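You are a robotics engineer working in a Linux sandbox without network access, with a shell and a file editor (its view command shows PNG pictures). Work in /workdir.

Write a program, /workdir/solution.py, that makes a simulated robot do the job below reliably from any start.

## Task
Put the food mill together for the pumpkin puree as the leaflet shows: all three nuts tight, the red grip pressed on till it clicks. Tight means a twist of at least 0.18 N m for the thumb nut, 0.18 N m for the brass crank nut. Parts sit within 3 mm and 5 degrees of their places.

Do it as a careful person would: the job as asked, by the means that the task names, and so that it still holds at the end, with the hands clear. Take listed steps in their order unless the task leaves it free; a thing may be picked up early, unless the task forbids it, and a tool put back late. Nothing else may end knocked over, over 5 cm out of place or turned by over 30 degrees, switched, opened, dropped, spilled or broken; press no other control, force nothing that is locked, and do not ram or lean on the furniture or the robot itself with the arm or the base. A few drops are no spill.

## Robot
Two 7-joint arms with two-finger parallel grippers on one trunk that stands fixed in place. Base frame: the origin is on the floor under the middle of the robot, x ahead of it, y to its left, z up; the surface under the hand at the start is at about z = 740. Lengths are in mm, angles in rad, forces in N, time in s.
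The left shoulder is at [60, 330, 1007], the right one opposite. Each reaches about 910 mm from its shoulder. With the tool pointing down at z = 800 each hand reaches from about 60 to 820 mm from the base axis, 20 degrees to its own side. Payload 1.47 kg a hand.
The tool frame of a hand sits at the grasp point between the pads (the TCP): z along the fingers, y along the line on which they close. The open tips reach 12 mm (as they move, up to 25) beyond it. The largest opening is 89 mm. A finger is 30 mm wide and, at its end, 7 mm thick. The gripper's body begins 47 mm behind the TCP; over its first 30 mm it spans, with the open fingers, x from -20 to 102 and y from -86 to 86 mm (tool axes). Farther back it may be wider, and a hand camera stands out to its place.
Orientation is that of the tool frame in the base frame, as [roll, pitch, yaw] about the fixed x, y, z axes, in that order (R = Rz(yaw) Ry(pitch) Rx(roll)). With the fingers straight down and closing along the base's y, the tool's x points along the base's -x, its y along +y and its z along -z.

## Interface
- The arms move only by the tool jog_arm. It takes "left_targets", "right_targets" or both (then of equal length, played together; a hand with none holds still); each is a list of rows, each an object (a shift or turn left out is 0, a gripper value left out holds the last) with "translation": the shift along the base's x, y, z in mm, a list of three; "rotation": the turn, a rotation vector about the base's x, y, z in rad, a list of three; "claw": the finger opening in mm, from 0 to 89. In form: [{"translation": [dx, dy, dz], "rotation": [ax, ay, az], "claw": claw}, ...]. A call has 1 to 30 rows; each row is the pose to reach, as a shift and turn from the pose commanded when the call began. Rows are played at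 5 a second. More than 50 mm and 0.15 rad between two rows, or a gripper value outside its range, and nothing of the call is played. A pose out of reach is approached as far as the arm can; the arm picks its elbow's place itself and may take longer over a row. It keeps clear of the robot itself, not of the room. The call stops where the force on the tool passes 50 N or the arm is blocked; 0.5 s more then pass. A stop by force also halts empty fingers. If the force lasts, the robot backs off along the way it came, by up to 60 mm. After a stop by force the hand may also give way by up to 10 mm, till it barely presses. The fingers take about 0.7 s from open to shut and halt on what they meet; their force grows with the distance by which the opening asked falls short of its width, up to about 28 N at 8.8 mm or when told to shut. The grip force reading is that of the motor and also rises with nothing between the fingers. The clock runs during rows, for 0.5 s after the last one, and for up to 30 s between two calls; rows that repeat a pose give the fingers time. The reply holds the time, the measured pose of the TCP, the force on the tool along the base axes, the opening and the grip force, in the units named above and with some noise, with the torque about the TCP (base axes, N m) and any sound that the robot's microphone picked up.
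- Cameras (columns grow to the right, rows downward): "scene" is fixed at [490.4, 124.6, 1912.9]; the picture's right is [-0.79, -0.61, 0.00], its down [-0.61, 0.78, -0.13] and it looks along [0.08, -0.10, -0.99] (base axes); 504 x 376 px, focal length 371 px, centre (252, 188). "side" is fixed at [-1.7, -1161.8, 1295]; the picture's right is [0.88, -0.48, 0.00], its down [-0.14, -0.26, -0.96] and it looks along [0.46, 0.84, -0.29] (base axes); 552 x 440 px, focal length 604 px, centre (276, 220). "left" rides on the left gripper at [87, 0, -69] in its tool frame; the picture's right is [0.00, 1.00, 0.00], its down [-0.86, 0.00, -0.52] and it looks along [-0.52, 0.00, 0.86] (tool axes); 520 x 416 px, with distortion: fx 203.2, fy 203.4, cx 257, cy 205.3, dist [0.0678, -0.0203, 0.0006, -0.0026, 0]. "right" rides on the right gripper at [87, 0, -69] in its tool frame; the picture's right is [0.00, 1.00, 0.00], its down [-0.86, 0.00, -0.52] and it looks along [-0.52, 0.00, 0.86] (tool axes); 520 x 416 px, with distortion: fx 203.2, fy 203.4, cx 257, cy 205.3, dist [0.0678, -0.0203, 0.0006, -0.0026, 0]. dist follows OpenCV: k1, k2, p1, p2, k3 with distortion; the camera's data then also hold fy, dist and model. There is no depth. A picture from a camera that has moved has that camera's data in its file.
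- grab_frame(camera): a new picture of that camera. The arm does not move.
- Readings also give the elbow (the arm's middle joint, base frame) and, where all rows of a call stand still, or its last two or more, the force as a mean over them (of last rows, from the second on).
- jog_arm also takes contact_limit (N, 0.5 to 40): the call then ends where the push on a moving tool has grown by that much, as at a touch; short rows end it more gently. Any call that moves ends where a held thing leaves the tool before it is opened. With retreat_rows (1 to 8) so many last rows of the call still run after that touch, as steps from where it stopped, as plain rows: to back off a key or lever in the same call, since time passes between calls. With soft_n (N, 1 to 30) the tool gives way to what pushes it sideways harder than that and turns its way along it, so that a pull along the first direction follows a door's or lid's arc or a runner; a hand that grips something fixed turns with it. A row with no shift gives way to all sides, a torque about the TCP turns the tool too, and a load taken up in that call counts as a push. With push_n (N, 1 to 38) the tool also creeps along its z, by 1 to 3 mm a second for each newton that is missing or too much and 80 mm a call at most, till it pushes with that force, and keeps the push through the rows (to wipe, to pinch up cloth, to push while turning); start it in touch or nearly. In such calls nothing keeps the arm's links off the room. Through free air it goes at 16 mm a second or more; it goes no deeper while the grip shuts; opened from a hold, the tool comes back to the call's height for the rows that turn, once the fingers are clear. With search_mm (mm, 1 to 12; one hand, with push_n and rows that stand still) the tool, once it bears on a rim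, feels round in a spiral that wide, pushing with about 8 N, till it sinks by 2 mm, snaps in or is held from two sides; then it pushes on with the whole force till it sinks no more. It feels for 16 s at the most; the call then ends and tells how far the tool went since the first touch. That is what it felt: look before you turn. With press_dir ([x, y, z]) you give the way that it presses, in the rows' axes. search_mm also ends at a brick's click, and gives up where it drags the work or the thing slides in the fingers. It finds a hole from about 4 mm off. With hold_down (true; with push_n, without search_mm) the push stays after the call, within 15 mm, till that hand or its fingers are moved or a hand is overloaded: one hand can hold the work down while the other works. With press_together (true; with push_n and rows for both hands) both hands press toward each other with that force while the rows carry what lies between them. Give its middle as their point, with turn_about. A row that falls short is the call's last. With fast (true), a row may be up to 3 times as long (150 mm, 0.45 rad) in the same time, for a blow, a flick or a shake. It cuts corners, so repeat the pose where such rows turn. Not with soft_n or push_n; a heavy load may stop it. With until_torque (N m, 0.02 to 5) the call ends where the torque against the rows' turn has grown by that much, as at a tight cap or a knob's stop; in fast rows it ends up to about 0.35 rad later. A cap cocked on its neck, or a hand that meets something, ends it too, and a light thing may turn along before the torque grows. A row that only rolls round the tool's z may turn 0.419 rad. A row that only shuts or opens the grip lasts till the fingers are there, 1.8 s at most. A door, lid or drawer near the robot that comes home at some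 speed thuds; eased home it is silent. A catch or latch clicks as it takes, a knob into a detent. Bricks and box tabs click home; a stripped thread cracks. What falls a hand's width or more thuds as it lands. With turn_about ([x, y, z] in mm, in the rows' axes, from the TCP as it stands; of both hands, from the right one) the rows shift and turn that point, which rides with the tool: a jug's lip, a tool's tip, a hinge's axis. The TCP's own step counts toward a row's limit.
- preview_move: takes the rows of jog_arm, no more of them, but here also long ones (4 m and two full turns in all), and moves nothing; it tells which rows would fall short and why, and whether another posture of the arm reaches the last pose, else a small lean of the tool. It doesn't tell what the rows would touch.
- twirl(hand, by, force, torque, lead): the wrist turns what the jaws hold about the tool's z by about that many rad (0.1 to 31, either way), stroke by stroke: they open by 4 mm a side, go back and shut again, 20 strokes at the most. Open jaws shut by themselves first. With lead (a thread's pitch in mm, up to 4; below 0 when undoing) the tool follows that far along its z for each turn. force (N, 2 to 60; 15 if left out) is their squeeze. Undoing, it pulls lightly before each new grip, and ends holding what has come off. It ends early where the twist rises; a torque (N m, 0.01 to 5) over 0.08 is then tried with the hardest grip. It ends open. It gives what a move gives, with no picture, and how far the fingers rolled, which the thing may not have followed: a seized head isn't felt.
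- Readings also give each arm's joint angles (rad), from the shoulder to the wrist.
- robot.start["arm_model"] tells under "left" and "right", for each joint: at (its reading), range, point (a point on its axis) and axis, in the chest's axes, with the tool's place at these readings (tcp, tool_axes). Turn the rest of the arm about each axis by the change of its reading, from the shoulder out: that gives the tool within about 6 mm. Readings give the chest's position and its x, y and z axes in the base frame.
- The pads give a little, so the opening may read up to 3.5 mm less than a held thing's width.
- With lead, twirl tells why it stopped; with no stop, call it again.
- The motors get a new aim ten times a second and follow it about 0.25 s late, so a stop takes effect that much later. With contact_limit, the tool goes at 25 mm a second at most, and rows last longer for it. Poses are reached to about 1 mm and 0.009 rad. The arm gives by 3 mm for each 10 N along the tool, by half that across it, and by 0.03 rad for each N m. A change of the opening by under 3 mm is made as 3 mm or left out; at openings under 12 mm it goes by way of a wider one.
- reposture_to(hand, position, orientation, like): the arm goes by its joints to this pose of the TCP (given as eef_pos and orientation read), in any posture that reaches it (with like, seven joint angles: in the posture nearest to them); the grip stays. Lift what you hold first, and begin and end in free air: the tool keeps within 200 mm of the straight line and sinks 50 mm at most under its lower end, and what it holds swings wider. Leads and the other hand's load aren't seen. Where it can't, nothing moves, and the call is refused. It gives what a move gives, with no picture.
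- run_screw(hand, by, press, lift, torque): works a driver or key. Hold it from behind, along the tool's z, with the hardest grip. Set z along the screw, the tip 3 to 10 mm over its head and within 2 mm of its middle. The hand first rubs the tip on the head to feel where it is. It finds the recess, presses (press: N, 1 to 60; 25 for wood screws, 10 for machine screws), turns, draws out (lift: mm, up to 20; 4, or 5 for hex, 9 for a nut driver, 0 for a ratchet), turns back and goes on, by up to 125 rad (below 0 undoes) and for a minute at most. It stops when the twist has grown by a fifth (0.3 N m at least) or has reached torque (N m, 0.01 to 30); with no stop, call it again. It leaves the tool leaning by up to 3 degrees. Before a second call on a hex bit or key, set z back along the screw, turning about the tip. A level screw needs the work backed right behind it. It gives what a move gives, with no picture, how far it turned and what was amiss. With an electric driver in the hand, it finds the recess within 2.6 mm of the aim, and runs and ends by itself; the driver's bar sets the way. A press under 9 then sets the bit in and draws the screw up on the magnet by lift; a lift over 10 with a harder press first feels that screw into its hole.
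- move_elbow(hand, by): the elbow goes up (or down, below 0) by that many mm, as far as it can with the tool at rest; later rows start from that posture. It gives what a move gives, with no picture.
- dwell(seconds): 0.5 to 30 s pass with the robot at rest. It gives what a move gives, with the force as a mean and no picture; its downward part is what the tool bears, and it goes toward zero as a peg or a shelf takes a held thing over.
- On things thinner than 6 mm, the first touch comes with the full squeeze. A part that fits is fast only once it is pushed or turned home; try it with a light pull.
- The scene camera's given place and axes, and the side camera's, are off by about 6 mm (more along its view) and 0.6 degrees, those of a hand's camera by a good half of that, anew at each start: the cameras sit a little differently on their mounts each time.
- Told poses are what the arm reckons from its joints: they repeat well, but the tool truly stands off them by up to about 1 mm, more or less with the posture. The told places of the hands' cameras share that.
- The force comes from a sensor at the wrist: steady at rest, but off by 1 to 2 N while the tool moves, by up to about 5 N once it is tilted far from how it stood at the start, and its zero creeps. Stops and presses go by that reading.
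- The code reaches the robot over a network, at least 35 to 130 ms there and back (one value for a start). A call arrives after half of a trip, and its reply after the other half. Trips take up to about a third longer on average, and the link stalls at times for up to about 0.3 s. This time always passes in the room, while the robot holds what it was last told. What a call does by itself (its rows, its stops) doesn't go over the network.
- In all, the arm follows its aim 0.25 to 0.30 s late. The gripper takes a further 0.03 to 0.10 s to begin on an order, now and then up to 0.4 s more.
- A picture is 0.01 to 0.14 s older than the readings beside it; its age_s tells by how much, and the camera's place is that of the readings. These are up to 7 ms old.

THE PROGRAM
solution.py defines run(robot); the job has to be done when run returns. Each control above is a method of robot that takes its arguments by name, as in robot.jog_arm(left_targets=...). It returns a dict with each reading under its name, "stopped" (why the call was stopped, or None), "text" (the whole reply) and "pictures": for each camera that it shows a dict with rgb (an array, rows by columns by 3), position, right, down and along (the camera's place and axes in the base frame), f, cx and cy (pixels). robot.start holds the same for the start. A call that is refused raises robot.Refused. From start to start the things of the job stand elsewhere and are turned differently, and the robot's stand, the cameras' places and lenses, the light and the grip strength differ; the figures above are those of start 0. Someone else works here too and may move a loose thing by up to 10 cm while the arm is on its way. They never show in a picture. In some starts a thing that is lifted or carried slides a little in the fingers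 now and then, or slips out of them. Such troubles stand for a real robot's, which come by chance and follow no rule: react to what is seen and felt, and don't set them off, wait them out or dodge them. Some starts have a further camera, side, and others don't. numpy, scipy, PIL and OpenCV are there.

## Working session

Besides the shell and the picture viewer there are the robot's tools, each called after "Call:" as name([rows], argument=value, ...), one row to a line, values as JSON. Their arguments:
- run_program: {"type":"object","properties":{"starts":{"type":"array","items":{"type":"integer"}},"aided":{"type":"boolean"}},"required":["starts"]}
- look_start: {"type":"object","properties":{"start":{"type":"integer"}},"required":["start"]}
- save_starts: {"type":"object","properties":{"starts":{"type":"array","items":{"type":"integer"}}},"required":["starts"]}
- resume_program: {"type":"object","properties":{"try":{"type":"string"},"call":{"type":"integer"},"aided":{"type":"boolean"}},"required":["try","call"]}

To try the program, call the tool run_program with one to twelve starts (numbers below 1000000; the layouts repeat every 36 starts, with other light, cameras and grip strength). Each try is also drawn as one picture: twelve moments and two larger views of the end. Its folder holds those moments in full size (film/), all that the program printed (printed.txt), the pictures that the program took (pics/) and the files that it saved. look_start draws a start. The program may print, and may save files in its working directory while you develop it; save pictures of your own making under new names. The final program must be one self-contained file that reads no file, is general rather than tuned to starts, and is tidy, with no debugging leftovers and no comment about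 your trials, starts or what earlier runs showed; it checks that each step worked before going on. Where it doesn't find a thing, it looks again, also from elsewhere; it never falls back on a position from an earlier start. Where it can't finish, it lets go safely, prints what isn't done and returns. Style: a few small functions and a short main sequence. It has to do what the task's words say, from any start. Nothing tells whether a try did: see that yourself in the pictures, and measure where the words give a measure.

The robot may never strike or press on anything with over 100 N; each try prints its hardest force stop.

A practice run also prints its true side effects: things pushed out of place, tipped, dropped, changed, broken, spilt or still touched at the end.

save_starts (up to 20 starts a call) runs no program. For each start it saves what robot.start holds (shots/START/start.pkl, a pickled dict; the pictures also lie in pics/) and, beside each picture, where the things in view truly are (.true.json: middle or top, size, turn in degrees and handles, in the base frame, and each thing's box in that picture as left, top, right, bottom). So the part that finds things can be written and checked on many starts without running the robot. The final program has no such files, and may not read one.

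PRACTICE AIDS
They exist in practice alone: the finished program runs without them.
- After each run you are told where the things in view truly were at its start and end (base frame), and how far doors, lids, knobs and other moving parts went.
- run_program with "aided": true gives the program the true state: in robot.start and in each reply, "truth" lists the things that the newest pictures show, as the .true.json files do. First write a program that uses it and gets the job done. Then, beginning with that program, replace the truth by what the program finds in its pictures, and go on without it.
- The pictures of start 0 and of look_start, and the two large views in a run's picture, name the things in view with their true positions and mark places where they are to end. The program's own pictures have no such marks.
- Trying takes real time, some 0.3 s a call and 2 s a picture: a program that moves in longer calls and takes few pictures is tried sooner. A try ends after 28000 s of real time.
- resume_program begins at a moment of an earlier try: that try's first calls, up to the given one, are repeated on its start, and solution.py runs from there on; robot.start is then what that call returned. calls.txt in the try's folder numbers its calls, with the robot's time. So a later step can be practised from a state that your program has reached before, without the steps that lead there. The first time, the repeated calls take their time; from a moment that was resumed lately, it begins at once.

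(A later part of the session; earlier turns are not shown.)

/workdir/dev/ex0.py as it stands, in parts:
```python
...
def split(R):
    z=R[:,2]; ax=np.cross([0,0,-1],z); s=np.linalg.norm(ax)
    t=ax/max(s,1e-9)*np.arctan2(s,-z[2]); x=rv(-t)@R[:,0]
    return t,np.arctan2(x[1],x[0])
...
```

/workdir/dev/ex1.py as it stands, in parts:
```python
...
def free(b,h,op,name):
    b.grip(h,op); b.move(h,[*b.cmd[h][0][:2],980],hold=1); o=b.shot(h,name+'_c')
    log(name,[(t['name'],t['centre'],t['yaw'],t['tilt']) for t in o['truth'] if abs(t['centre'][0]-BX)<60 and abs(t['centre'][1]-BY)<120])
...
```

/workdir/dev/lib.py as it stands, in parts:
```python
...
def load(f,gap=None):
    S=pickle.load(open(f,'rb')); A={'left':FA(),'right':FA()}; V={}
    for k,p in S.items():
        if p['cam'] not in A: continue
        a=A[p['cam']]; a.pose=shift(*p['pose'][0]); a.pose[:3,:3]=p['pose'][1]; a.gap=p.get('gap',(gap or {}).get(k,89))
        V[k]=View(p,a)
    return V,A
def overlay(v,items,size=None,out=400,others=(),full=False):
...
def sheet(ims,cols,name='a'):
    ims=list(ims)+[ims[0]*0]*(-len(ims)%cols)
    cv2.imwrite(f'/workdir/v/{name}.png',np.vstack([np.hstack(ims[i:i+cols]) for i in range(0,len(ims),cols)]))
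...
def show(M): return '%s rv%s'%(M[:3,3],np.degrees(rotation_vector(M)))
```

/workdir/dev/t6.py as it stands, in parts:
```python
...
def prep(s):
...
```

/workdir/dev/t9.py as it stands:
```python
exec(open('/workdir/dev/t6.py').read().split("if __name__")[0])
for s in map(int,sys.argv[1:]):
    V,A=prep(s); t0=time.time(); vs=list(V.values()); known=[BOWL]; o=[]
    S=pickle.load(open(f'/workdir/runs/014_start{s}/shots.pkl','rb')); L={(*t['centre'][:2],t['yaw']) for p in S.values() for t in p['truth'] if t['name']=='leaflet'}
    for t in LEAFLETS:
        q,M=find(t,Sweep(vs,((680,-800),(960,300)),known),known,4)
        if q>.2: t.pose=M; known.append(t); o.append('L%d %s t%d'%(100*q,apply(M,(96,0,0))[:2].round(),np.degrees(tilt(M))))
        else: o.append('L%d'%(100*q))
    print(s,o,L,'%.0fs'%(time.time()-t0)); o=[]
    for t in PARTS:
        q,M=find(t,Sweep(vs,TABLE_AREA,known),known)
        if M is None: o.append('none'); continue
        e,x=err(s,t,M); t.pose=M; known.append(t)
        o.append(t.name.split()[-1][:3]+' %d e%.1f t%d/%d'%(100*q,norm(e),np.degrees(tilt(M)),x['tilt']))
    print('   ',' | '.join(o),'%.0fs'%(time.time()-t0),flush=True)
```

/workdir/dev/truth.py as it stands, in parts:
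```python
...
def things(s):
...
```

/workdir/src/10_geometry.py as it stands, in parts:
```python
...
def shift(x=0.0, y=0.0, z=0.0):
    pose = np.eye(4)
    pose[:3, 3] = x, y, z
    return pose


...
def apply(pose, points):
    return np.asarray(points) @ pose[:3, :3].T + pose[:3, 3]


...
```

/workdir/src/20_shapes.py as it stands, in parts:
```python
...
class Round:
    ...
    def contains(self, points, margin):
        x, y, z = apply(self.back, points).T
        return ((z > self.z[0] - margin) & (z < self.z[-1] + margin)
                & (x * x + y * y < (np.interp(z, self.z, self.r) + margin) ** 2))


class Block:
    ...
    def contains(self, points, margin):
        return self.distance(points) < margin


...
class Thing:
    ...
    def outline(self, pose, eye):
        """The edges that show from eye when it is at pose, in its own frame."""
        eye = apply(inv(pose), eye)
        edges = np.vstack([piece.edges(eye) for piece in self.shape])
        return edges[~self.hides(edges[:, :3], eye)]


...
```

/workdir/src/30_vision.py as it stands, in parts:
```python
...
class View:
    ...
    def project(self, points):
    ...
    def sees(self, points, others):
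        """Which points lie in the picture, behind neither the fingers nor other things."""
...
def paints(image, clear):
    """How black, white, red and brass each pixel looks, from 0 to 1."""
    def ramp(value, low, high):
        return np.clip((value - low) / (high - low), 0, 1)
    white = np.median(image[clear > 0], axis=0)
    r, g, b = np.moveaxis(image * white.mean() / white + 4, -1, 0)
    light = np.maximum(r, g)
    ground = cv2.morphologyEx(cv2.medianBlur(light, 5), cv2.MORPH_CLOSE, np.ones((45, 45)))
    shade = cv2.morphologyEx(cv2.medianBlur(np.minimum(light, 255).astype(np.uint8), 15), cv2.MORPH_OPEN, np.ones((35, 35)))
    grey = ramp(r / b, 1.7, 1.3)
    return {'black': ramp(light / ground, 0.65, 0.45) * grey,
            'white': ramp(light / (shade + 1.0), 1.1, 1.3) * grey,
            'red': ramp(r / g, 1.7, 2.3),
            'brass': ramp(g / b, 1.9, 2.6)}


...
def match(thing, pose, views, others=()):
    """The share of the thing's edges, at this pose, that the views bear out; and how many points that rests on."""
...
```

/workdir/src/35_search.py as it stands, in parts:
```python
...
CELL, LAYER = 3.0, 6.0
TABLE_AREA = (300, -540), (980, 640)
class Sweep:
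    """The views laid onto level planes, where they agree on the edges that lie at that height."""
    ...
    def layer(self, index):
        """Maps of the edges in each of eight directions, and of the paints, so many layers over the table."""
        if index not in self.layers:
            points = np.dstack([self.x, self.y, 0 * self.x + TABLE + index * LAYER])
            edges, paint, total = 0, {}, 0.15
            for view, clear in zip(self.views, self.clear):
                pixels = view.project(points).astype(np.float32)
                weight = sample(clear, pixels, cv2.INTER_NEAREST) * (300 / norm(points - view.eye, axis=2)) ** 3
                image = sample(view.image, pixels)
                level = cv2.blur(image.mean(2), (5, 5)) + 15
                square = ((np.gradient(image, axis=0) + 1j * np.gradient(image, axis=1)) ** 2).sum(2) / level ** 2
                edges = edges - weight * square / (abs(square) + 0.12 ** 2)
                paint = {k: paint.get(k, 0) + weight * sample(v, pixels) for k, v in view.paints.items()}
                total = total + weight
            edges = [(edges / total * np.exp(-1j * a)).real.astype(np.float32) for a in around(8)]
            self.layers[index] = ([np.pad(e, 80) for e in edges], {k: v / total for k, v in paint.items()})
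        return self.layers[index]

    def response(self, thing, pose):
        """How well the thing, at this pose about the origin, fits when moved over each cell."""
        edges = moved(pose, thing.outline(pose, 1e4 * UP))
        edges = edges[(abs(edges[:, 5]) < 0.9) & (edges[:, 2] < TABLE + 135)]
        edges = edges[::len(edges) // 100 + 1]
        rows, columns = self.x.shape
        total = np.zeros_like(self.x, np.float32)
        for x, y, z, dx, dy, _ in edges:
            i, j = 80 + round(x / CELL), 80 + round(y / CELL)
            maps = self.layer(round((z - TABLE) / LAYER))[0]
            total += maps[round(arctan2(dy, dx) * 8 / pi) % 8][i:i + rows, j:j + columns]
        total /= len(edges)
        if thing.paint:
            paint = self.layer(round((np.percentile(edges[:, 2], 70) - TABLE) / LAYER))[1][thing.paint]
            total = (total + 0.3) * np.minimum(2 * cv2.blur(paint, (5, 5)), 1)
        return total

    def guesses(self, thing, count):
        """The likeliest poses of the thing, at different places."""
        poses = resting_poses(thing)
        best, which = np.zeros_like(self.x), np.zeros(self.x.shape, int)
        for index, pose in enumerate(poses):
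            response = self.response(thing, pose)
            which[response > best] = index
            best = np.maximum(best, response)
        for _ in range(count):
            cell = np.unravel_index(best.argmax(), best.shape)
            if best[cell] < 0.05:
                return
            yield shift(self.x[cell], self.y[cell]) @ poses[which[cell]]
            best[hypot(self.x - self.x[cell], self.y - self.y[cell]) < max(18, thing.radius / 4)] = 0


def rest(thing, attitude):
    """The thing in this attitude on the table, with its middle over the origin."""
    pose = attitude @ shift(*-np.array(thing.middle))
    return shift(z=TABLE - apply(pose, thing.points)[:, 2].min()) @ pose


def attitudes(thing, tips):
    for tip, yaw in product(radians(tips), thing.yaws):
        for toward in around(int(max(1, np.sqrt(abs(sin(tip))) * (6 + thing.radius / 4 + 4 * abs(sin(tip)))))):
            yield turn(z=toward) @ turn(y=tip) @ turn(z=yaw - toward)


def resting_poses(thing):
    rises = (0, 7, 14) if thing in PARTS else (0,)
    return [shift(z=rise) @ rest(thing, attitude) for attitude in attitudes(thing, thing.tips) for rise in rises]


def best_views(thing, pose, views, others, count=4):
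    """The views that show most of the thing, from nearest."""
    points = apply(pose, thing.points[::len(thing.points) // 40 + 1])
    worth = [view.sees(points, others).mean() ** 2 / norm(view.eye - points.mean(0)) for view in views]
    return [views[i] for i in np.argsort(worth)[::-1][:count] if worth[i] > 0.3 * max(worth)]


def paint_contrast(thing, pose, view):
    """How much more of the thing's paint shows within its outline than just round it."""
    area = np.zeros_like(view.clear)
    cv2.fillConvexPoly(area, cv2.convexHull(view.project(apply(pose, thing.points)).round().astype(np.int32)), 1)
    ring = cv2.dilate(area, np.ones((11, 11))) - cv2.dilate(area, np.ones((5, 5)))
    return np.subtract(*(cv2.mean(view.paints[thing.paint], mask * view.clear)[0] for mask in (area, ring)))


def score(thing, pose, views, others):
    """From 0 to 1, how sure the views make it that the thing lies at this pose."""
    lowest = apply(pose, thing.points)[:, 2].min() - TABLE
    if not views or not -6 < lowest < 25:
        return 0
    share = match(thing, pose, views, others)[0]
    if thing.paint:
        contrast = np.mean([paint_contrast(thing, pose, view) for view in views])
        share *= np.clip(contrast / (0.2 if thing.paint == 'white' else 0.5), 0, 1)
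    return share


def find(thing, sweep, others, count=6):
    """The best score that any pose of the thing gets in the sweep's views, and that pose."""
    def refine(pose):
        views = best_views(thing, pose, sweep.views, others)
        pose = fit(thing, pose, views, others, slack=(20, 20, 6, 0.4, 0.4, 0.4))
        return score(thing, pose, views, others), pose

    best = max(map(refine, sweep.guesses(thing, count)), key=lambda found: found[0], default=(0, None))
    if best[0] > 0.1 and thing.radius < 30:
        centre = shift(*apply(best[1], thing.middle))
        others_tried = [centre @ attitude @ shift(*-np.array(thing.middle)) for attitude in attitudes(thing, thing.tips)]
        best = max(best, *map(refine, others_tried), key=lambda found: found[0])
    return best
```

View /workdir/v/a.png

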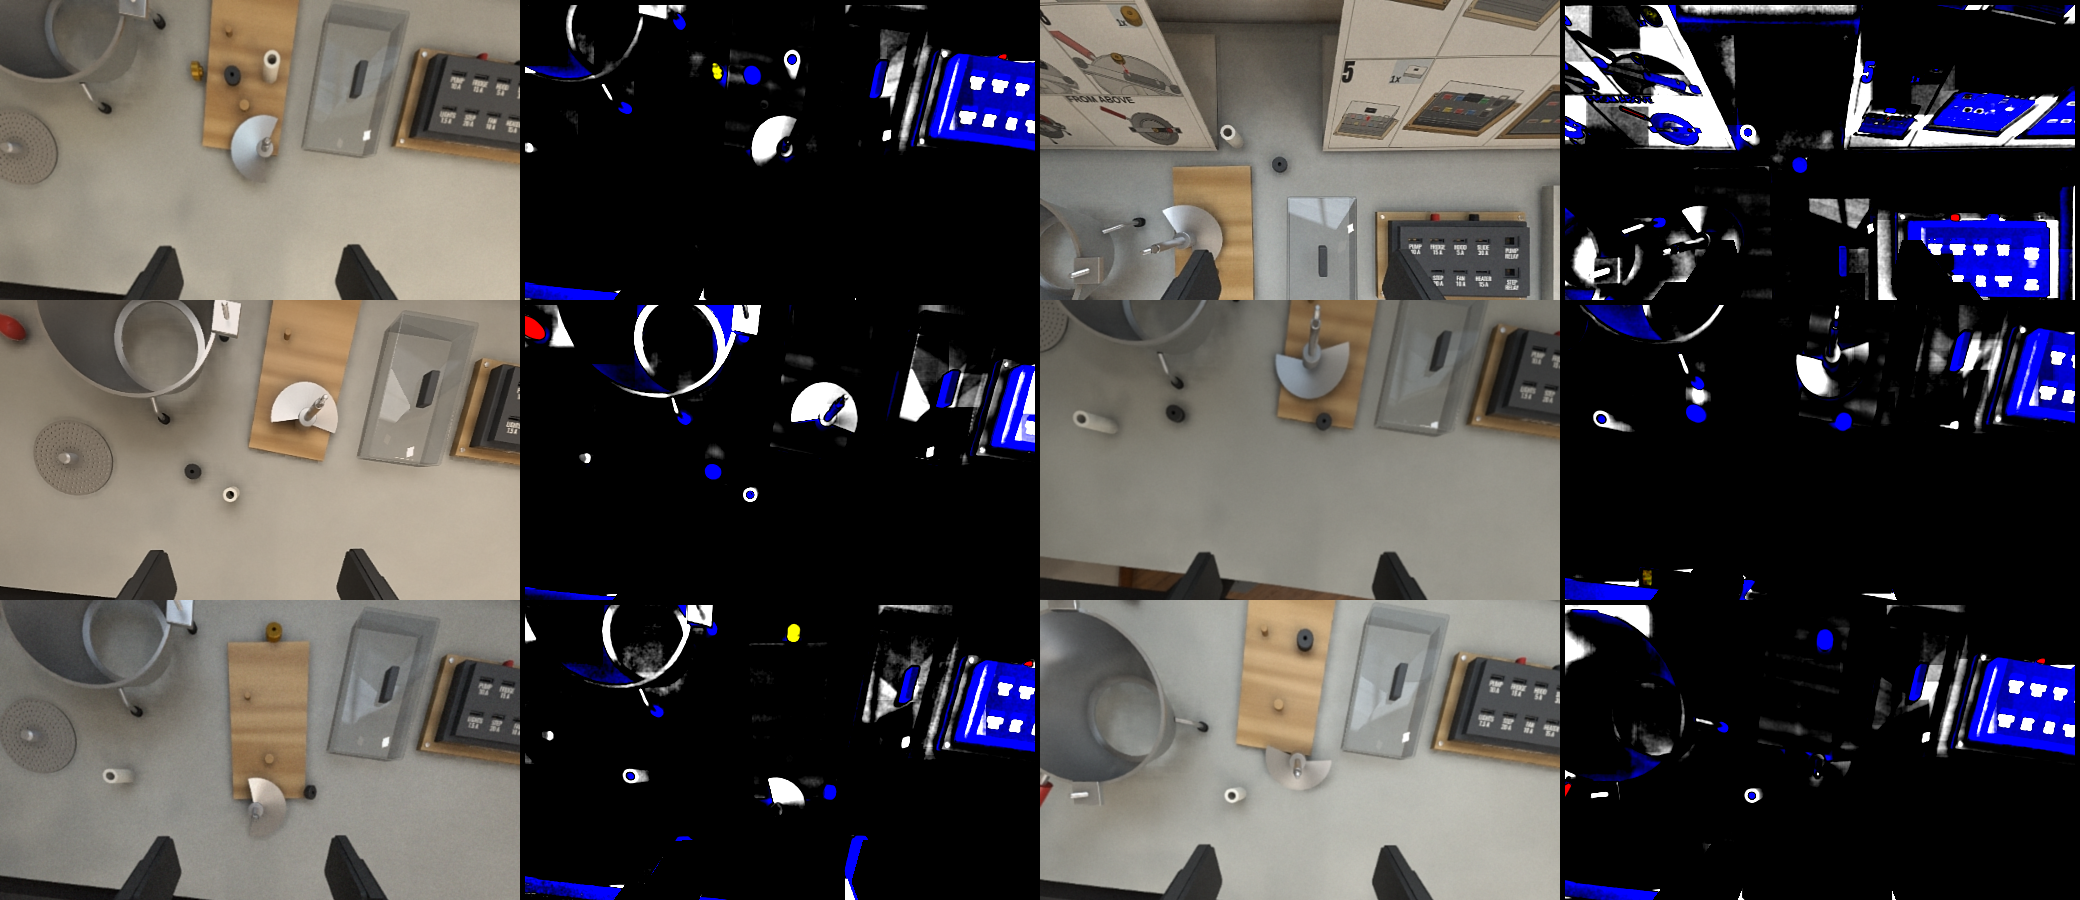

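```bash
cd /workdir && cat > dev/t11.py <<'E'
exec(open('/workdir/dev/t6.py').read().split("if __name__")[0])
for s in (1,4,5,7,9,10,14,19,30,32,34,35):
    V,A=prep(s); x=[t for t in things(s) if t['name']=='bearing sleeve'][0]; c=np.array(x['centre'])+(0,0,10 if x['tilt'] else 23); o=[]
    for k,v in V.items():
        if norm(v.eye-c)<400 and v.sees(c[None],[BOWL])[0]:
            u=v.project(c).round().astype(int); w=np.median(v.image[v.clear>0],axis=0); p=v.image[max(u[1]-6,0):u[1]+7,max(u[0]-6,0):u[0]+7].reshape(-1,3)
            p=p[np.argsort(p.sum(1))[-25:]].mean(0)/w; o.append('%s %.2f rb%.2f'%(k,p[1],p[0]/p[2]))
    print(s,x['tilt'],' | '.join(o))
E
python3 dev/t11.py
```

```text
1 90 r1 1.42 rb0.92 | rc0 1.55 rb0.97 | rc2 1.51 rb0.97
4 0 r0 1.46 rb0.98 | r1 1.62 rb0.89 | rc0 1.71 rb0.92
5 0 r1 1.54 rb0.94
7 0 r0 1.50 rb0.95 | lc0 1.81 rb0.87 | lc1 1.44 rb0.93 | rc0 1.70 rb0.89 | rc1 1.70 rb0.91 | rc2 1.63 rb0.89
9 0 l0 1.61 rb0.93 | lc0 1.86 rb0.92 | lc1 1.71 rb0.95 | rc0 1.67 rb0.92 | rc1 1.57 rb0.96 | rc2 1.65 rb0.92
10 0 l0 1.58 rb0.98 | lc0 1.75 rb0.95 | lc1 1.60 rb0.98 | lc2 1.57 rb0.98 | rc0 1.64 rb0.96 | rc2 1.45 rb1.01
14 0 r1 1.38 rb0.98
19 0 l0 1.52 rb0.96 | lc0 1.74 rb0.88 | lc1 1.68 rb0.90 | lc2 1.46 rb0.89 | rc0 1.42 rb0.96 | rc1 1.06 rb0.97 | rc2 1.52 rb0.93
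30 0 r1 1.52 rb0.90
32 0 r0 1.44 rb0.99 | l0 1.58 rb0.95 | lc0 1.63 rb0.93 | lc1 1.54 rb0.98 | lc2 1.15 rb0.98 | rc0 1.50 rb1.01 | rc1 1.44 rb0.97 | rc2 1.57 rb0.96
34 90 r0 1.55 rb0.93
35 0 r0 1.45 rb0.97 | l0 1.67 rb0.94 | lc0 1.75 rb0.95 | lc1 1.64 rb0.94 | rc0 1.59 rb0.96 | rc1 1.69 rb0.99 | rc2 1.57 rb0.94
```

```bash
cd /workdir && python3 - <<'E'
s=open('src/30_vision.py').read()
s=s.replace("ramp(light / (shade + 1.0), 1.1, 1.3) * grey","ramp(light / np.maximum(shade, 1.08 * white.mean()), 1.1, 1.3) * grey")
open('src/30_vision.py','w').write(s)
s=open('src/35_search.py').read()
s=s.replace("thing.outline(pose, 1e4 * UP)","thing.outline(pose, (TABLE + 350) * UP)")
a=s.index('    def guesses'); b=s.index('def rest(')
s=s[:a]+'''    def guesses(self, thing, tip, count, others):
        """The likeliest poses of the thing at this tip, at different places that other things leave free."""
        rises = (0, 7, 14) if thing in PARTS else (0,)
        poses = [shift(z=rise) @ rest(thing, attitude) for attitude in attitudes(thing, [tip]) for rise in rises]
        best, which = np.zeros_like(self.x), np.zeros(self.x.shape, int)
        for index, pose in enumerate(poses):
            response = self.response(thing, pose)
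            which[response > best] = index
            best = np.maximum(best, response)
        while count and best.max() > 0.05:
            cell = np.unravel_index(best.argmax(), best.shape)
            best[hypot(self.x - self.x[cell], self.y - self.y[cell]) < max(15, thing.radius / 4)] = 0
            pose = shift(self.x[cell], self.y[cell]) @ poses[which[cell]]
            if not taken(thing, pose, others):
                count -= 1
                yield pose


def taken(thing, pose, others):
    """Whether the thing at this pose would be where one of the others is."""
    middle = apply(pose, thing.middle)
    return any(norm(middle - other.place) < 300 if thing in LEAFLETS and other in LEAFLETS
               else min(piece.contains(apply(inv(other.pose), [middle]), 6)[0] * -1 for piece in other.shape)
               for other in others)


'''+s[b:]
a=s.index('def resting_poses'); b=s.index('def best_views')
s=s[:a]+s[b:]
s=s.replace("if not views or not -6 < lowest < 25:","if not views or not -6 < lowest < 25 or taken(thing, pose, others):")
s=s.replace("    best = max(map(refine, sweep.guesses(thing, count)), key","    guesses = [pose for tip in thing.tips for pose in sweep.guesses(thing, tip, count, others)]\n    best = max(map(refine, guesses), key")
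s=s.replace("""            points = np.dstack([self.x, self.y, 0 * self.x + TABLE + index * LAYER])
""","""            points = np.dstack([self.x, self.y, 0 * self.x + TABLE + index * LAYER])
""")
open('src/35_search.py','w').write(s)
s=open('dev/t9.py').read()
s=s.replace("    for t in PARTS:\n        q,M=find(t,Sweep(vs,TABLE_AREA,known),known)","    sw=Sweep(vs,TABLE_AREA,known)\n    for t in PARTS:\n        q,M=find(t,sw,known,8 if t is PADDLE else 4)")
open('dev/t9.py','w').write(s)
E
export OMP_NUM_THREADS=1 OPENBLAS_NUM_THREADS=1; (python3 dev/t9.py 1 4 5 7 9 10 > /tmp/a.txt & python3 dev/t9.py 14 19 30 32 34 35 > /tmp/b.txt; wait); cat /tmp/a.txt /tmp/b.txt
```

```text
1 ['L68 [919.  31.] t0', 'L34 [ 929. -533.] t2'] {(929.0, -660.0, -90.0), (920.0, 30.0, -92.0)} 6s
    dis 43 e3.0 t0/0 | pad 58 e1.2 t0/0 | bar 77 e1.4 t2/0 | cra 49 e2.5 t2/0 | gri 57 e2.3 t83/83 | none | nut 77 e1.4 t1/0 | nut 68 e1.7 t4/0 | sle 76 e2.5 t92/90 42s
4 ['L67 [867.  34.] t0', 'L39 [ 882. -711.] t0'] {(879.0, -610.0, -90.0), (867.0, 33.0, -89.0)} 7s
    dis 49 e2.3 t0/0 | pad 43 e3.1 t0/0 | bar 75 e1.9 t1/0 | cra 52 e0.7 t4/4 | gri 58 e2.0 t81/82 | nut 31 e1.4 t87/90 | nut 63 e2.9 t15/0 | nut 48 e1.8 t3/0 | sle 44 e4.9 t0/0 47s
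5 ['L85 [ 929. -560.] t5', 'L59 [926.  43.] t0'] {(929.0, -560.0, -90.0), (929.0, 40.0, -90.0)} 6s
    dis 41 e2.5 t0/0 | pad 56 e1.7 t0/0 | bar 55 e2.1 t2/0 | cra 52 e4.1 t1/0 | gri 57 e7.1 t87/83 | nut 65 e2.1 t1/0 | nut 75 e1.0 t1/0 | nut 60 e1.3 t33/31 | sle 33 e1.2 t2/0 33s
7 ['L83 [ 869. -131.] t0', 'L66 [ 878. -554.] t1'] {(869.0, -131.0, -89.0)} 6s
    dis 39 e3.0 t0/0 | pad 53 e3.0 t0/0 | bar 52 e1.4 t0/0 | cra 26 e3.2 t5/15 | gri 67 e4.9 t81/83 | nut 36 e1.4 t5/0 | nut 74 e1.4 t3/0 | nut 27 e19.3 t48/0 | sle 58 e0.7 t0/0 47s
9 ['L84 [ 929. -560.] t4', 'L72 [923.  48.] t0'] {(929.0, -560.0, -90.0), (923.0, 46.0, -92.0)} 5s
    dis 52 e2.8 t2/0 | pad 55 e3.5 t0/0 | bar 81 e3.2 t6/0 | cra 36 e869.4 t7/17 | gri 58 e2.9 t87/83 | nut 57 e1.8 t4/0 | nut 72 e1.2 t4/0 | nut 62 e1.0 t2/0 | sle 57 e0.8 t0/0 36s
10 ['L80 [929. -25.] t0', 'L40 [ 928. -443.] t2'] {(931.0, -24.0, -91.0)} 4s
    dis 42 e2.4 t0/0 | pad 62 e2.8 t0/0 | bar 78 e1.7 t0/0 | cra 59 e1.2 t1/0 | gri 59 e1.4 t83/83 | nut 44 e6.9 t98/90 | nut 75 e0.8 t4/0 | nut 74 e1.4 t1/0 | sle 67 e1.4 t0/0 31s
14 ['L84 [ 977. -509.] t2', 'L80 [969. 136.] t0'] {(979.0, -510.0, -90.0), (970.0, 137.0, -88.0)} 6s
    dis 50 e1.6 t0/0 | pad 37 e3.0 t15/18 | bar 79 e1.7 t11/0 | cra 63 e1.4 t1/0 | gri 65 e0.7 t82/83 | nut 59 e1.5 t3/0 | nut 72 e1.5 t3/0 | nut 73 e0.5 t6/0 | sle 32 e330.6 t87/0 36s
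19 ['L84 [ 929. -508.] t1', 'L84 [923. 133.] t0'] {(923.0, 133.0, -88.0), (929.0, -510.0, -90.0)} 6s
    dis 58 e2.3 t1/0 | pad 50 e3.8 t0/0 | bar 68 e1.9 t7/0 | cra 56 e0.7 t0/0 | gri 52 e1.7 t86/83 | nut 46 e2.4 t3/0 | nut 73 e2.1 t2/0 | nut 61 e1.0 t2/0 | sle 19 e5.4 t1/0 39s
30 ['L78 [912. -50.] t0', 'L15'] {(913.0, -51.0, -88.0)} 5s
    dis 43 e2.5 t0/0 | pad 45 e4.4 t1/0 | bar 61 e0.8 t1/0 | cra 48 e2.1 t2/0 | gri 49 e1.8 t82/83 | nut 44 e1.6 t1/0 | nut 63 e2.1 t4/0 | nut 59 e2.9 t50/52 | sle 28 e359.5 t80/0 40s
32 ['L53 [862.  -8.] t0', 'L46 [1008. -726.] t0'] {(879.0, -660.0, -90.0), (865.0, -10.0, -94.0)} 6s
    dis 37 e4.3 t0/0 | pad 48 e2.7 t1/0 | bar 68 e1.6 t0/0 | cra 52 e2.1 t5/6 | gri 61 e5.4 t82/83 | nut 54 e3.4 t11/15 | nut 68 e2.0 t1/0 | nut 42 e2.5 t41/44 | sle 29 e7.3 t1/0 47s
34 ['L74 [930. -63.] t1', 'L51 [ 928. -483.] t3'] {(929.0, -60.0, -90.0)} 7s
    dis 46 e1.5 t0/0 | pad 55 e2.2 t0/0 | bar 75 e1.7 t0/0 | cra 31 e3.3 t5/0 | gri 58 e1.6 t85/83 | nut 33 e2.4 t6/0 | nut 68 e2.4 t4/0 | nut 48 e2.4 t40/37 | sle 44 e2.0 t86/90 42s
35 ['L57 [881. -12.] t0', 'L29 [ 877. -516.] t6'] {(879.0, -610.0, -90.0), (879.0, -10.0, -90.0)} 4s
    dis 60 e3.1 t1/0 | pad 21 e278.1 t24/18 | bar 72 e5.2 t8/0 | cra 33 e900.9 t7/13 | gri 43 e5.7 t85/83 | nut 26 e3.9 t12/0 | nut 55 e3.2 t2/0 | nut 47 e3.5 t7/0 | sle 52 e1.3 t0/0 30s
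```

```bash
cd /workdir && python3 - <<'E'
s=open('src/35_search.py').read()
s=s.replace("< max(15, thing.radius / 4)] = 0","< 15] = 0")
s=s.replace("""    return np.subtract(*(cv2.mean(view.paints[thing.paint], mask * view.clear)[0] for mask in (area, ring)))""","""    within, outside = (cv2.mean(view.paints[thing.paint], mask * view.clear)[0] for mask in (area, ring))
    return within - 1.6 * outside""")
s=s.replace("(0.2 if thing.paint == 'white' else 0.5)","(0.12 if thing.paint == 'white' else 0.5)")
s=s.replace("""               else min(piece.contains(apply(inv(other.pose), [middle]), 6)[0] * -1 for piece in other.shape)
""","""               else any(piece.contains(apply(inv(other.pose), [middle]), 8)[0] for piece in other.shape)
""")
open('src/35_search.py','w').write(s)
s=open('dev/t9.py').read()
s=s.replace("known),known,4)","known),known,25)").replace("if q>.2:","if q>.5:").replace("8 if t is PADDLE else 4","12 if t in (PADDLE,SLEEVE) else 5")
open('dev/t9.py','w').write(s)
E
export OMP_NUM_THREADS=1 OPENBLAS_NUM_THREADS=1; (python3 dev/t9.py 1 4 7 9 > /tmp/a.txt & python3 dev/t9.py 14 30 32 35 > /tmp/b.txt; wait); cat /tmp/a.txt /tmp/b.txt
```

```text
1 ['L68 [919.  31.] t0', 'L41'] {(929.0, -660.0, -90.0), (920.0, 30.0, -92.0)} 7s
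    dis 43 e3.0 t0/0 | pad 58 e1.2 t0/0 | bar 77 e1.4 t2/0 | cra 49 e2.5 t2/0 | gri 57 e2.3 t83/83 | nut 42 e0.5 t3/0 | nut 77 e1.4 t1/0 | nut 68 e1.7 t4/0 | sle 76 e2.5 t92/90 36s
4 ['L67 [867.  34.] t0', 'L43'] {(879.0, -610.0, -90.0), (867.0, 33.0, -89.0)} 7s
    dis 49 e2.3 t0/0 | pad 43 e3.1 t0/0 | bar 75 e1.9 t1/0 | cra 52 e0.7 t4/4 | gri 58 e2.0 t81/82 | nut 31 e1.4 t87/90 | nut 63 e2.9 t15/0 | nut 48 e1.8 t3/0 | sle 44 e4.9 t0/0 44s
7 ['L83 [ 869. -131.] t0', 'L66 [ 878. -554.] t1'] {(869.0, -131.0, -89.0)} 9s
    dis 39 e3.0 t0/0 | pad 53 e3.0 t0/0 | bar 52 e1.4 t0/0 | cra 24 e3.2 t5/15 | gri 67 e4.9 t81/83 | nut 36 e1.4 t5/0 | nut 74 e1.4 t3/0 | nut 15 e414.3 t62/0 | sle 58 e0.7 t0/0 53s
9 ['L84 [ 929. -560.] t4', 'L72 [923.  48.] t0'] {(929.0, -560.0, -90.0), (923.0, 46.0, -92.0)} 10s
    dis 52 e2.8 t2/0 | pad 55 e3.5 t0/0 | bar 81 e3.2 t6/0 | cra 34 e7.7 t3/17 | gri 58 e2.9 t87/83 | nut 57 e1.8 t4/0 | nut 72 e1.2 t4/0 | nut 62 e1.0 t2/0 | sle 57 e0.8 t0/0 52s
14 ['L84 [ 977. -509.] t2', 'L80 [969. 136.] t0'] {(979.0, -510.0, -90.0), (970.0, 137.0, -88.0)} 7s
    dis 50 e1.6 t0/0 | pad 37 e3.0 t15/18 | bar 79 e1.7 t11/0 | cra 63 e1.4 t1/0 | gri 65 e0.7 t82/83 | nut 59 e1.5 t3/0 | nut 72 e1.5 t3/0 | nut 73 e0.5 t6/0 | sle 32 e330.6 t87/0 40s
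30 ['L78 [912. -50.] t0', 'L39'] {(913.0, -51.0, -88.0)} 8s
    dis 43 e2.5 t0/0 | pad 45 e4.4 t1/0 | bar 61 e0.8 t1/0 | cra 48 e2.1 t2/0 | gri 49 e1.8 t82/83 | nut 44 e1.6 t1/0 | nut 63 e2.1 t4/0 | nut 59 e2.9 t50/52 | sle 28 e359.5 t80/0 44s
32 ['L53 [862.  -8.] t0', 'L46'] {(879.0, -660.0, -90.0), (865.0, -10.0, -94.0)} 8s
    dis 37 e4.3 t0/0 | pad 48 e2.7 t1/0 | bar 68 e1.6 t0/0 | cra 52 e2.1 t5/6 | gri 61 e5.4 t82/83 | nut 54 e3.4 t11/15 | nut 68 e2.0 t1/0 | nut 42 e2.5 t41/44 | sle 34 e569.8 t105/0 45s
35 ['L57 [881. -12.] t0', 'L56 [ 879. -434.] t1'] {(879.0, -610.0, -90.0), (879.0, -10.0, -90.0)} 7s
    dis 60 e3.1 t1/0 | pad 28 e4.2 t14/18 | bar 72 e5.2 t8/0 | cra 30 e11.1 t5/13 | gri 43 e5.7 t85/83 | none | nut 55 e3.2 t2/0 | nut 47 e3.5 t7/0 | sle 52 e1.3 t0/0 46s
```

```bash
cd /workdir && cat > dev/t12.py <<'E'
exec(open('/workdir/dev/t6.py').read().split("if __name__")[0])
ims=[]
for s,c in ((35,(879,-610)),(1,(929,-660))):
    V,A=prep(s); vs=list(V.values()); t=LEAFLETS[0]; M=shift(c[0]-96,c[1],741.5)
    bv=best_views(t,M,vs,[BOWL]); print([k for v in bv for k in V if V[k] is v],[match(t,M,[v],[BOWL]) for v in bv])
    M=fit(t,M,bv,[BOWL],slack=(20,20,6,.4,.4,.4)); print(show(M),[match(t,M,[v],[BOWL]) for v in bv],score(t,M,bv,[BOWL]))
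    ims+=[overlay(v,[(t,M)],full=1.3) for v in (bv*3)[:3]]
    sw=Sweep(vs,((680,-800),(960,300)),[BOWL]); LEAFLETS[1].pose=shift(c[0]-96,c[1]+620,740)
    print([m[:2,3].astype(int).tolist() for m in sw.guesses(t,0,25,[LEAFLETS[1]])])
sheet(ims,3)
E
python3 dev/t12.py
```

```text
['r1'] [(np.float64(0.20177114029059015), 96)]
[ 780.47 -620.08  741.29] rv[-5.43 -7.96 -3.34] [(np.float64(0.5729359301647287), 98)] 0
[[782, -614], [812, -620], [782, -584], [797, -620], [782, -599], [833, -629], [785, -431], [782, -566], [782, -545], [857, -644], [782, -629], [767, -608], [782, -518], [806, -587], [809, -635], [785, -455], [806, -428], [782, -482], [911, -662], [785, -311], [848, -632], [785, -293], [680, -509], [818, -596], [797, -605]]
['r1'] [(np.float64(0.640197540020091), 83)]
[ 833.87 -670.42  741.77] rv[-4.14 -2.19 -2.71] [(np.float64(0.46015532180085683), 82)] 0
[[833, -662], [833, -626], [833, -644], [833, -611], [833, -533], [833, -566], [869, -671], [833, -590], [833, -512], [833, -548], [833, -497], [833, -686], [854, -662], [875, -686], [857, -680], [833, -482], [743, -548], [815, -656], [890, -683], [737, -599], [737, -620], [854, -626], [905, -686], [833, 286], [833, 268]]
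```

View /workdir/v/a.png

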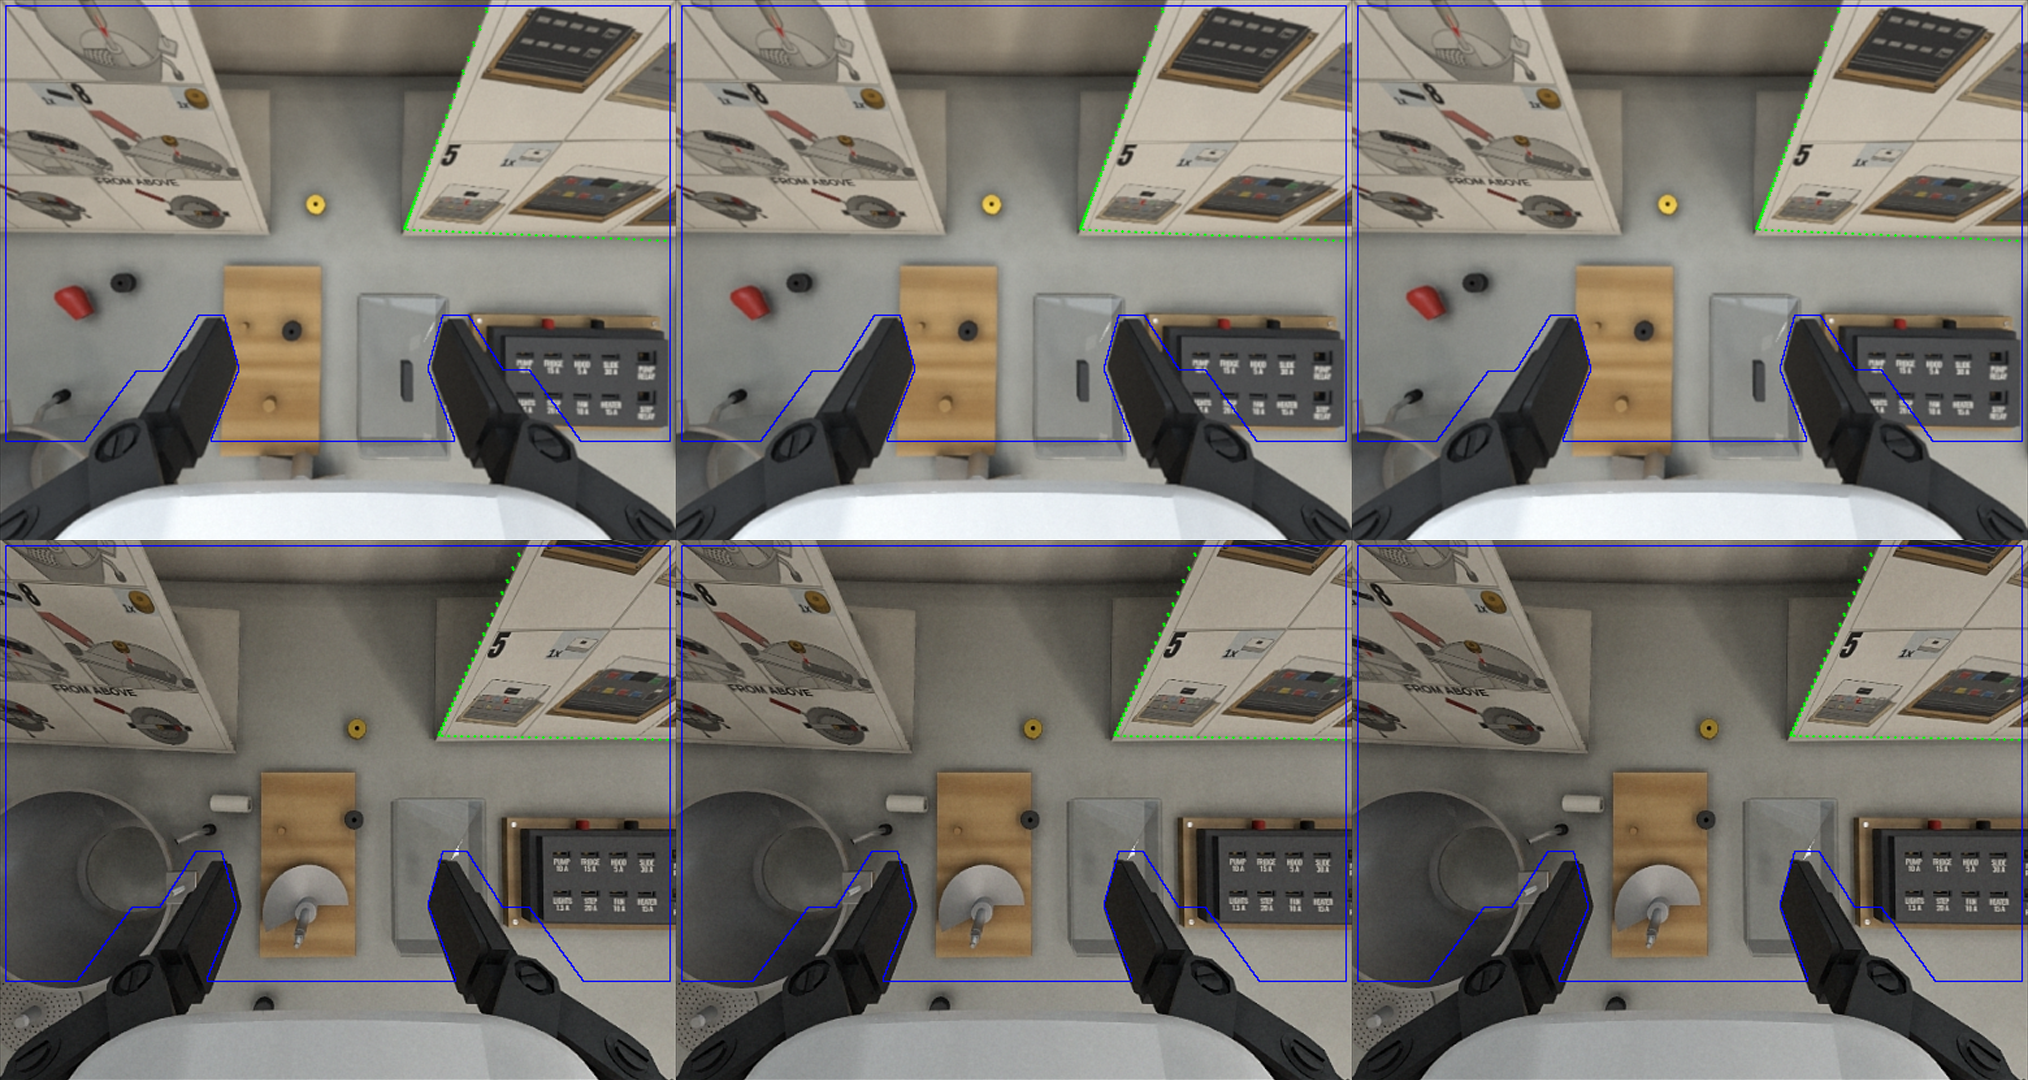

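```bash
cd /workdir && python3 - <<'E'
import pickle,numpy as np
for s in range(0,40,3):
    S=pickle.load(open(f'shots/{s}/start.pkl','rb')); o=[]
    for h,y in(('left',330),('right',-330)):
        p=S[h+'_eef_pos']; az=np.arctan2(p[1]-y,p[0]-60); o.append('%s az%.2f yaw%.2f q7 %.2f'%(np.round(p),az,S[h+'_orientation'][2],S[h+'_joint angles'][6]))
    print(s,*o,S['arm_model']['left'][1]['point'] if isinstance(S['arm_model']['left'],list) else '')
m=S['arm_model']; print({k:(v if not isinstance(v,list) else v[:9]) for k,v in m['left'].items()} if isinstance(m['left'],dict) else m['left'])
print([k for k in S])
E
cut -c1-330 runs/008_start36/log.txt | grep -n -i -E "twirl|search|sank|felt|touch" | cut -c1-420 | head -14
```

```text
0 [ 375.  112. 1074.] az-0.60 yaw3.14 q7 -2.46 [ 348. -180. 1108.] az0.48 yaw3.14 q7 -2.41 
3 [ 422.  191. 1067.] az-0.37 yaw-3.14 q7 -2.70 [ 362. -148. 1153.] az0.54 yaw3.14 q7 -2.43 
6 [ 367.  137. 1090.] az-0.56 yaw-3.14 q7 -2.46 [ 342. -191. 1153.] az0.46 yaw3.14 q7 -2.40 
9 [ 359.  158. 1129.] az-0.52 yaw3.14 q7 -2.43 [ 370. -128. 1126.] az0.58 yaw3.14 q7 -2.44 
12 [ 406.  222. 1062.] az-0.30 yaw-3.14 q7 -2.73 [ 361. -152. 1108.] az0.53 yaw-3.14 q7 -2.45 
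15 [ 372.  122. 1093.] az-0.59 yaw3.14 q7 -2.52 [ 421. -192. 1072.] az0.37 yaw-3.14 q7 -2.43 
18 [ 439.  148. 1058.] az-0.45 yaw-3.14 q7 -2.64 [ 433. -162. 1068.] az0.42 yaw-3.14 q7 -2.52 
21 [ 372.  122. 1091.] az-0.59 yaw-3.14 q7 -2.51 [ 424. -324. 1062.] az0.02 yaw3.14 q7 2.70 
24 [ 374.  114. 1122.] az-0.60 yaw3.14 q7 -2.47 [ 417. -201. 1060.] az0.35 yaw3.13 q7 -2.42 
27 [ 375.  112. 1138.] az-0.61 yaw3.14 q7 -2.47 [ 348. -180. 1125.] az0.48 yaw-3.14 q7 -2.41 
30 [ 379.   96. 1068.] az-0.63 yaw3.14 q7 -2.50 [ 333. -206. 1118.] az0.43 yaw-3.14 q7 -2.40 
33 [ 378.  101. 1131.] az-0.62 yaw3.14 q7 -2.47 [ 395. -240. 1047.] az0.26 yaw3.14 q7 -2.42 
36 [ 372.  124. 1072.] az-0.58 yaw-3.14 q7 -2.52 [ 415. -285. 1058.] az0.13 yaw3.14 q7 -2.38 
39 [ 424.  185. 1052.] az-0.38 yaw3.14 q7 -2.58 [ 344. -612. 1106.] az-0.78 yaw-3.14 q7 2.41 
{'at': [1.05976, -0.36547, -0.57212, 2.09789, -0.19967, 1.35839, -2.58204], 'range': [[-3.05433, 3.05433], [-2.02458, 2.05949], [-3.05433, 3.05433], [-0.05236, 3.15905], [-3.05433, 3.05433], [-1.65806, 3.10669], [-3.05433, 3.05433]], 'point': [[60.0, 330.0, 0.0], [60.0, 330.0, 0.0], [8.8, 421.3, 273.7], [53.8, 399.3, 289.4], [359.0, 225.7, 291.7], [359.0, 225.7, 291.7], [423.5, 185.3, 194.8]], 'axis': [[0.0, 0.0, -1.0], [0.8722, 0.4891, 0.0], [0.1748, -0.3117, -0.934], [0.4861, 0.8523, -0.1935], [-0.828, 0.5199, 0.2102], [0.5319, 0.8468, 0.0005], [-0.0009, 0.0, 1.0]], 'slides': [False, False, False, False, False, False, False], 'tcp': [423.6, 185.3, 45.0], 'tool_axes': [[-1.0, 0.0013, -0.0009], [0.0013, 1.0, 0.0], [0.0009, 0.0, -1.0]]}
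['stopped', 'text', 'time', 'left_eef_pos', 'left_orientation', 'left_wrist_force', 'left_torque', 'left_finger_gap', 'left_grasp_force', 'left_joint angles', 'left_elbow', 'right_eef_pos', 'right_orientation', 'right_wrist_force', 'right_torque', 'right_finger_gap', 'right_grasp_force', 'right_joint angles', 'right_elbow', 'chest position', 'chest axes', 'pictures', 'arm_model']
1:jog_arm left t 108.2 [616.4 -28.9 887.9] rpy [180.   -0.8 -89.9] F [-0.3, 0.0, -0.8] T [0.01, -0.03, 0.0] gap 28.0 26.0 ['the left tool went since the first touch: [0.4, 1.6, -9.6]', 'stopped in row 3 (left hand): it sank and bears again, or is held from two sides; the commanded pose is now the measured one']
18:twirl right t 185.1 [614.6  46.  892.4] rpy [ 179.9    0.9 -111.2] F [-0.5, -0.2, -0.1] T [0.04, -0.07, 0.0] gap 38.4 0.0 ['fingers rolled: 14.992', 'strokes: 6']
21:twirl right t 245.6 [613.8  47.1 890.4] rpy [-179.4    0.7  -70.8] F [-0.4, -0.5, -0.1] T [0.09, -0.07, 0.0] gap 38.8 0.1 ['fingers rolled: 14.992', 'strokes: 6']
24:twirl right t 292.5 [614.2  47.8 889.7] rpy [-179.7   -0.3   35.6] F [-0.7, -0.6, -0.2] T [0.09, -0.12, -0.01] gap 37.2 0.2 ['fingers rolled: 8.447', 'strokes: 5', 'stopped: the twist at the wrist rose to the torque asked for']
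41:twirl right t 333.8 [ 615.1 -166.2  898.2] rpy [180.    0.1   8.4] F [-0.5, -0.2, 0.6] T [0.07, -0.1, -0.01] gap 0.0 19.0 ['heard: thud', 'fingers rolled: 3.491', 'strokes: 2', 'stopped: the grip shut on nothing']
44:twirl right t 336.2 [ 615.3 -166.1  898.2] rpy [180.    0.    8.4] F [-0.5, -0.3, -0.4] T [0.05, -0.09, -0.02] gap 0.0 18.8 ['fingers rolled: 0.0', 'strokes: 0', 'stopped: the jaws are shut, and hold nothing']
47:twirl right t 338.5 [ 615.3 -166.1  898.2] rpy [180.    0.    8.4] F [-0.5, -0.3, -0.4] T [0.05, -0.08, -0.01] gap 0.0 18.3 ['fingers rolled: 0.0', 'strokes: 0', 'stopped: the jaws are shut, and hold nothing']
```

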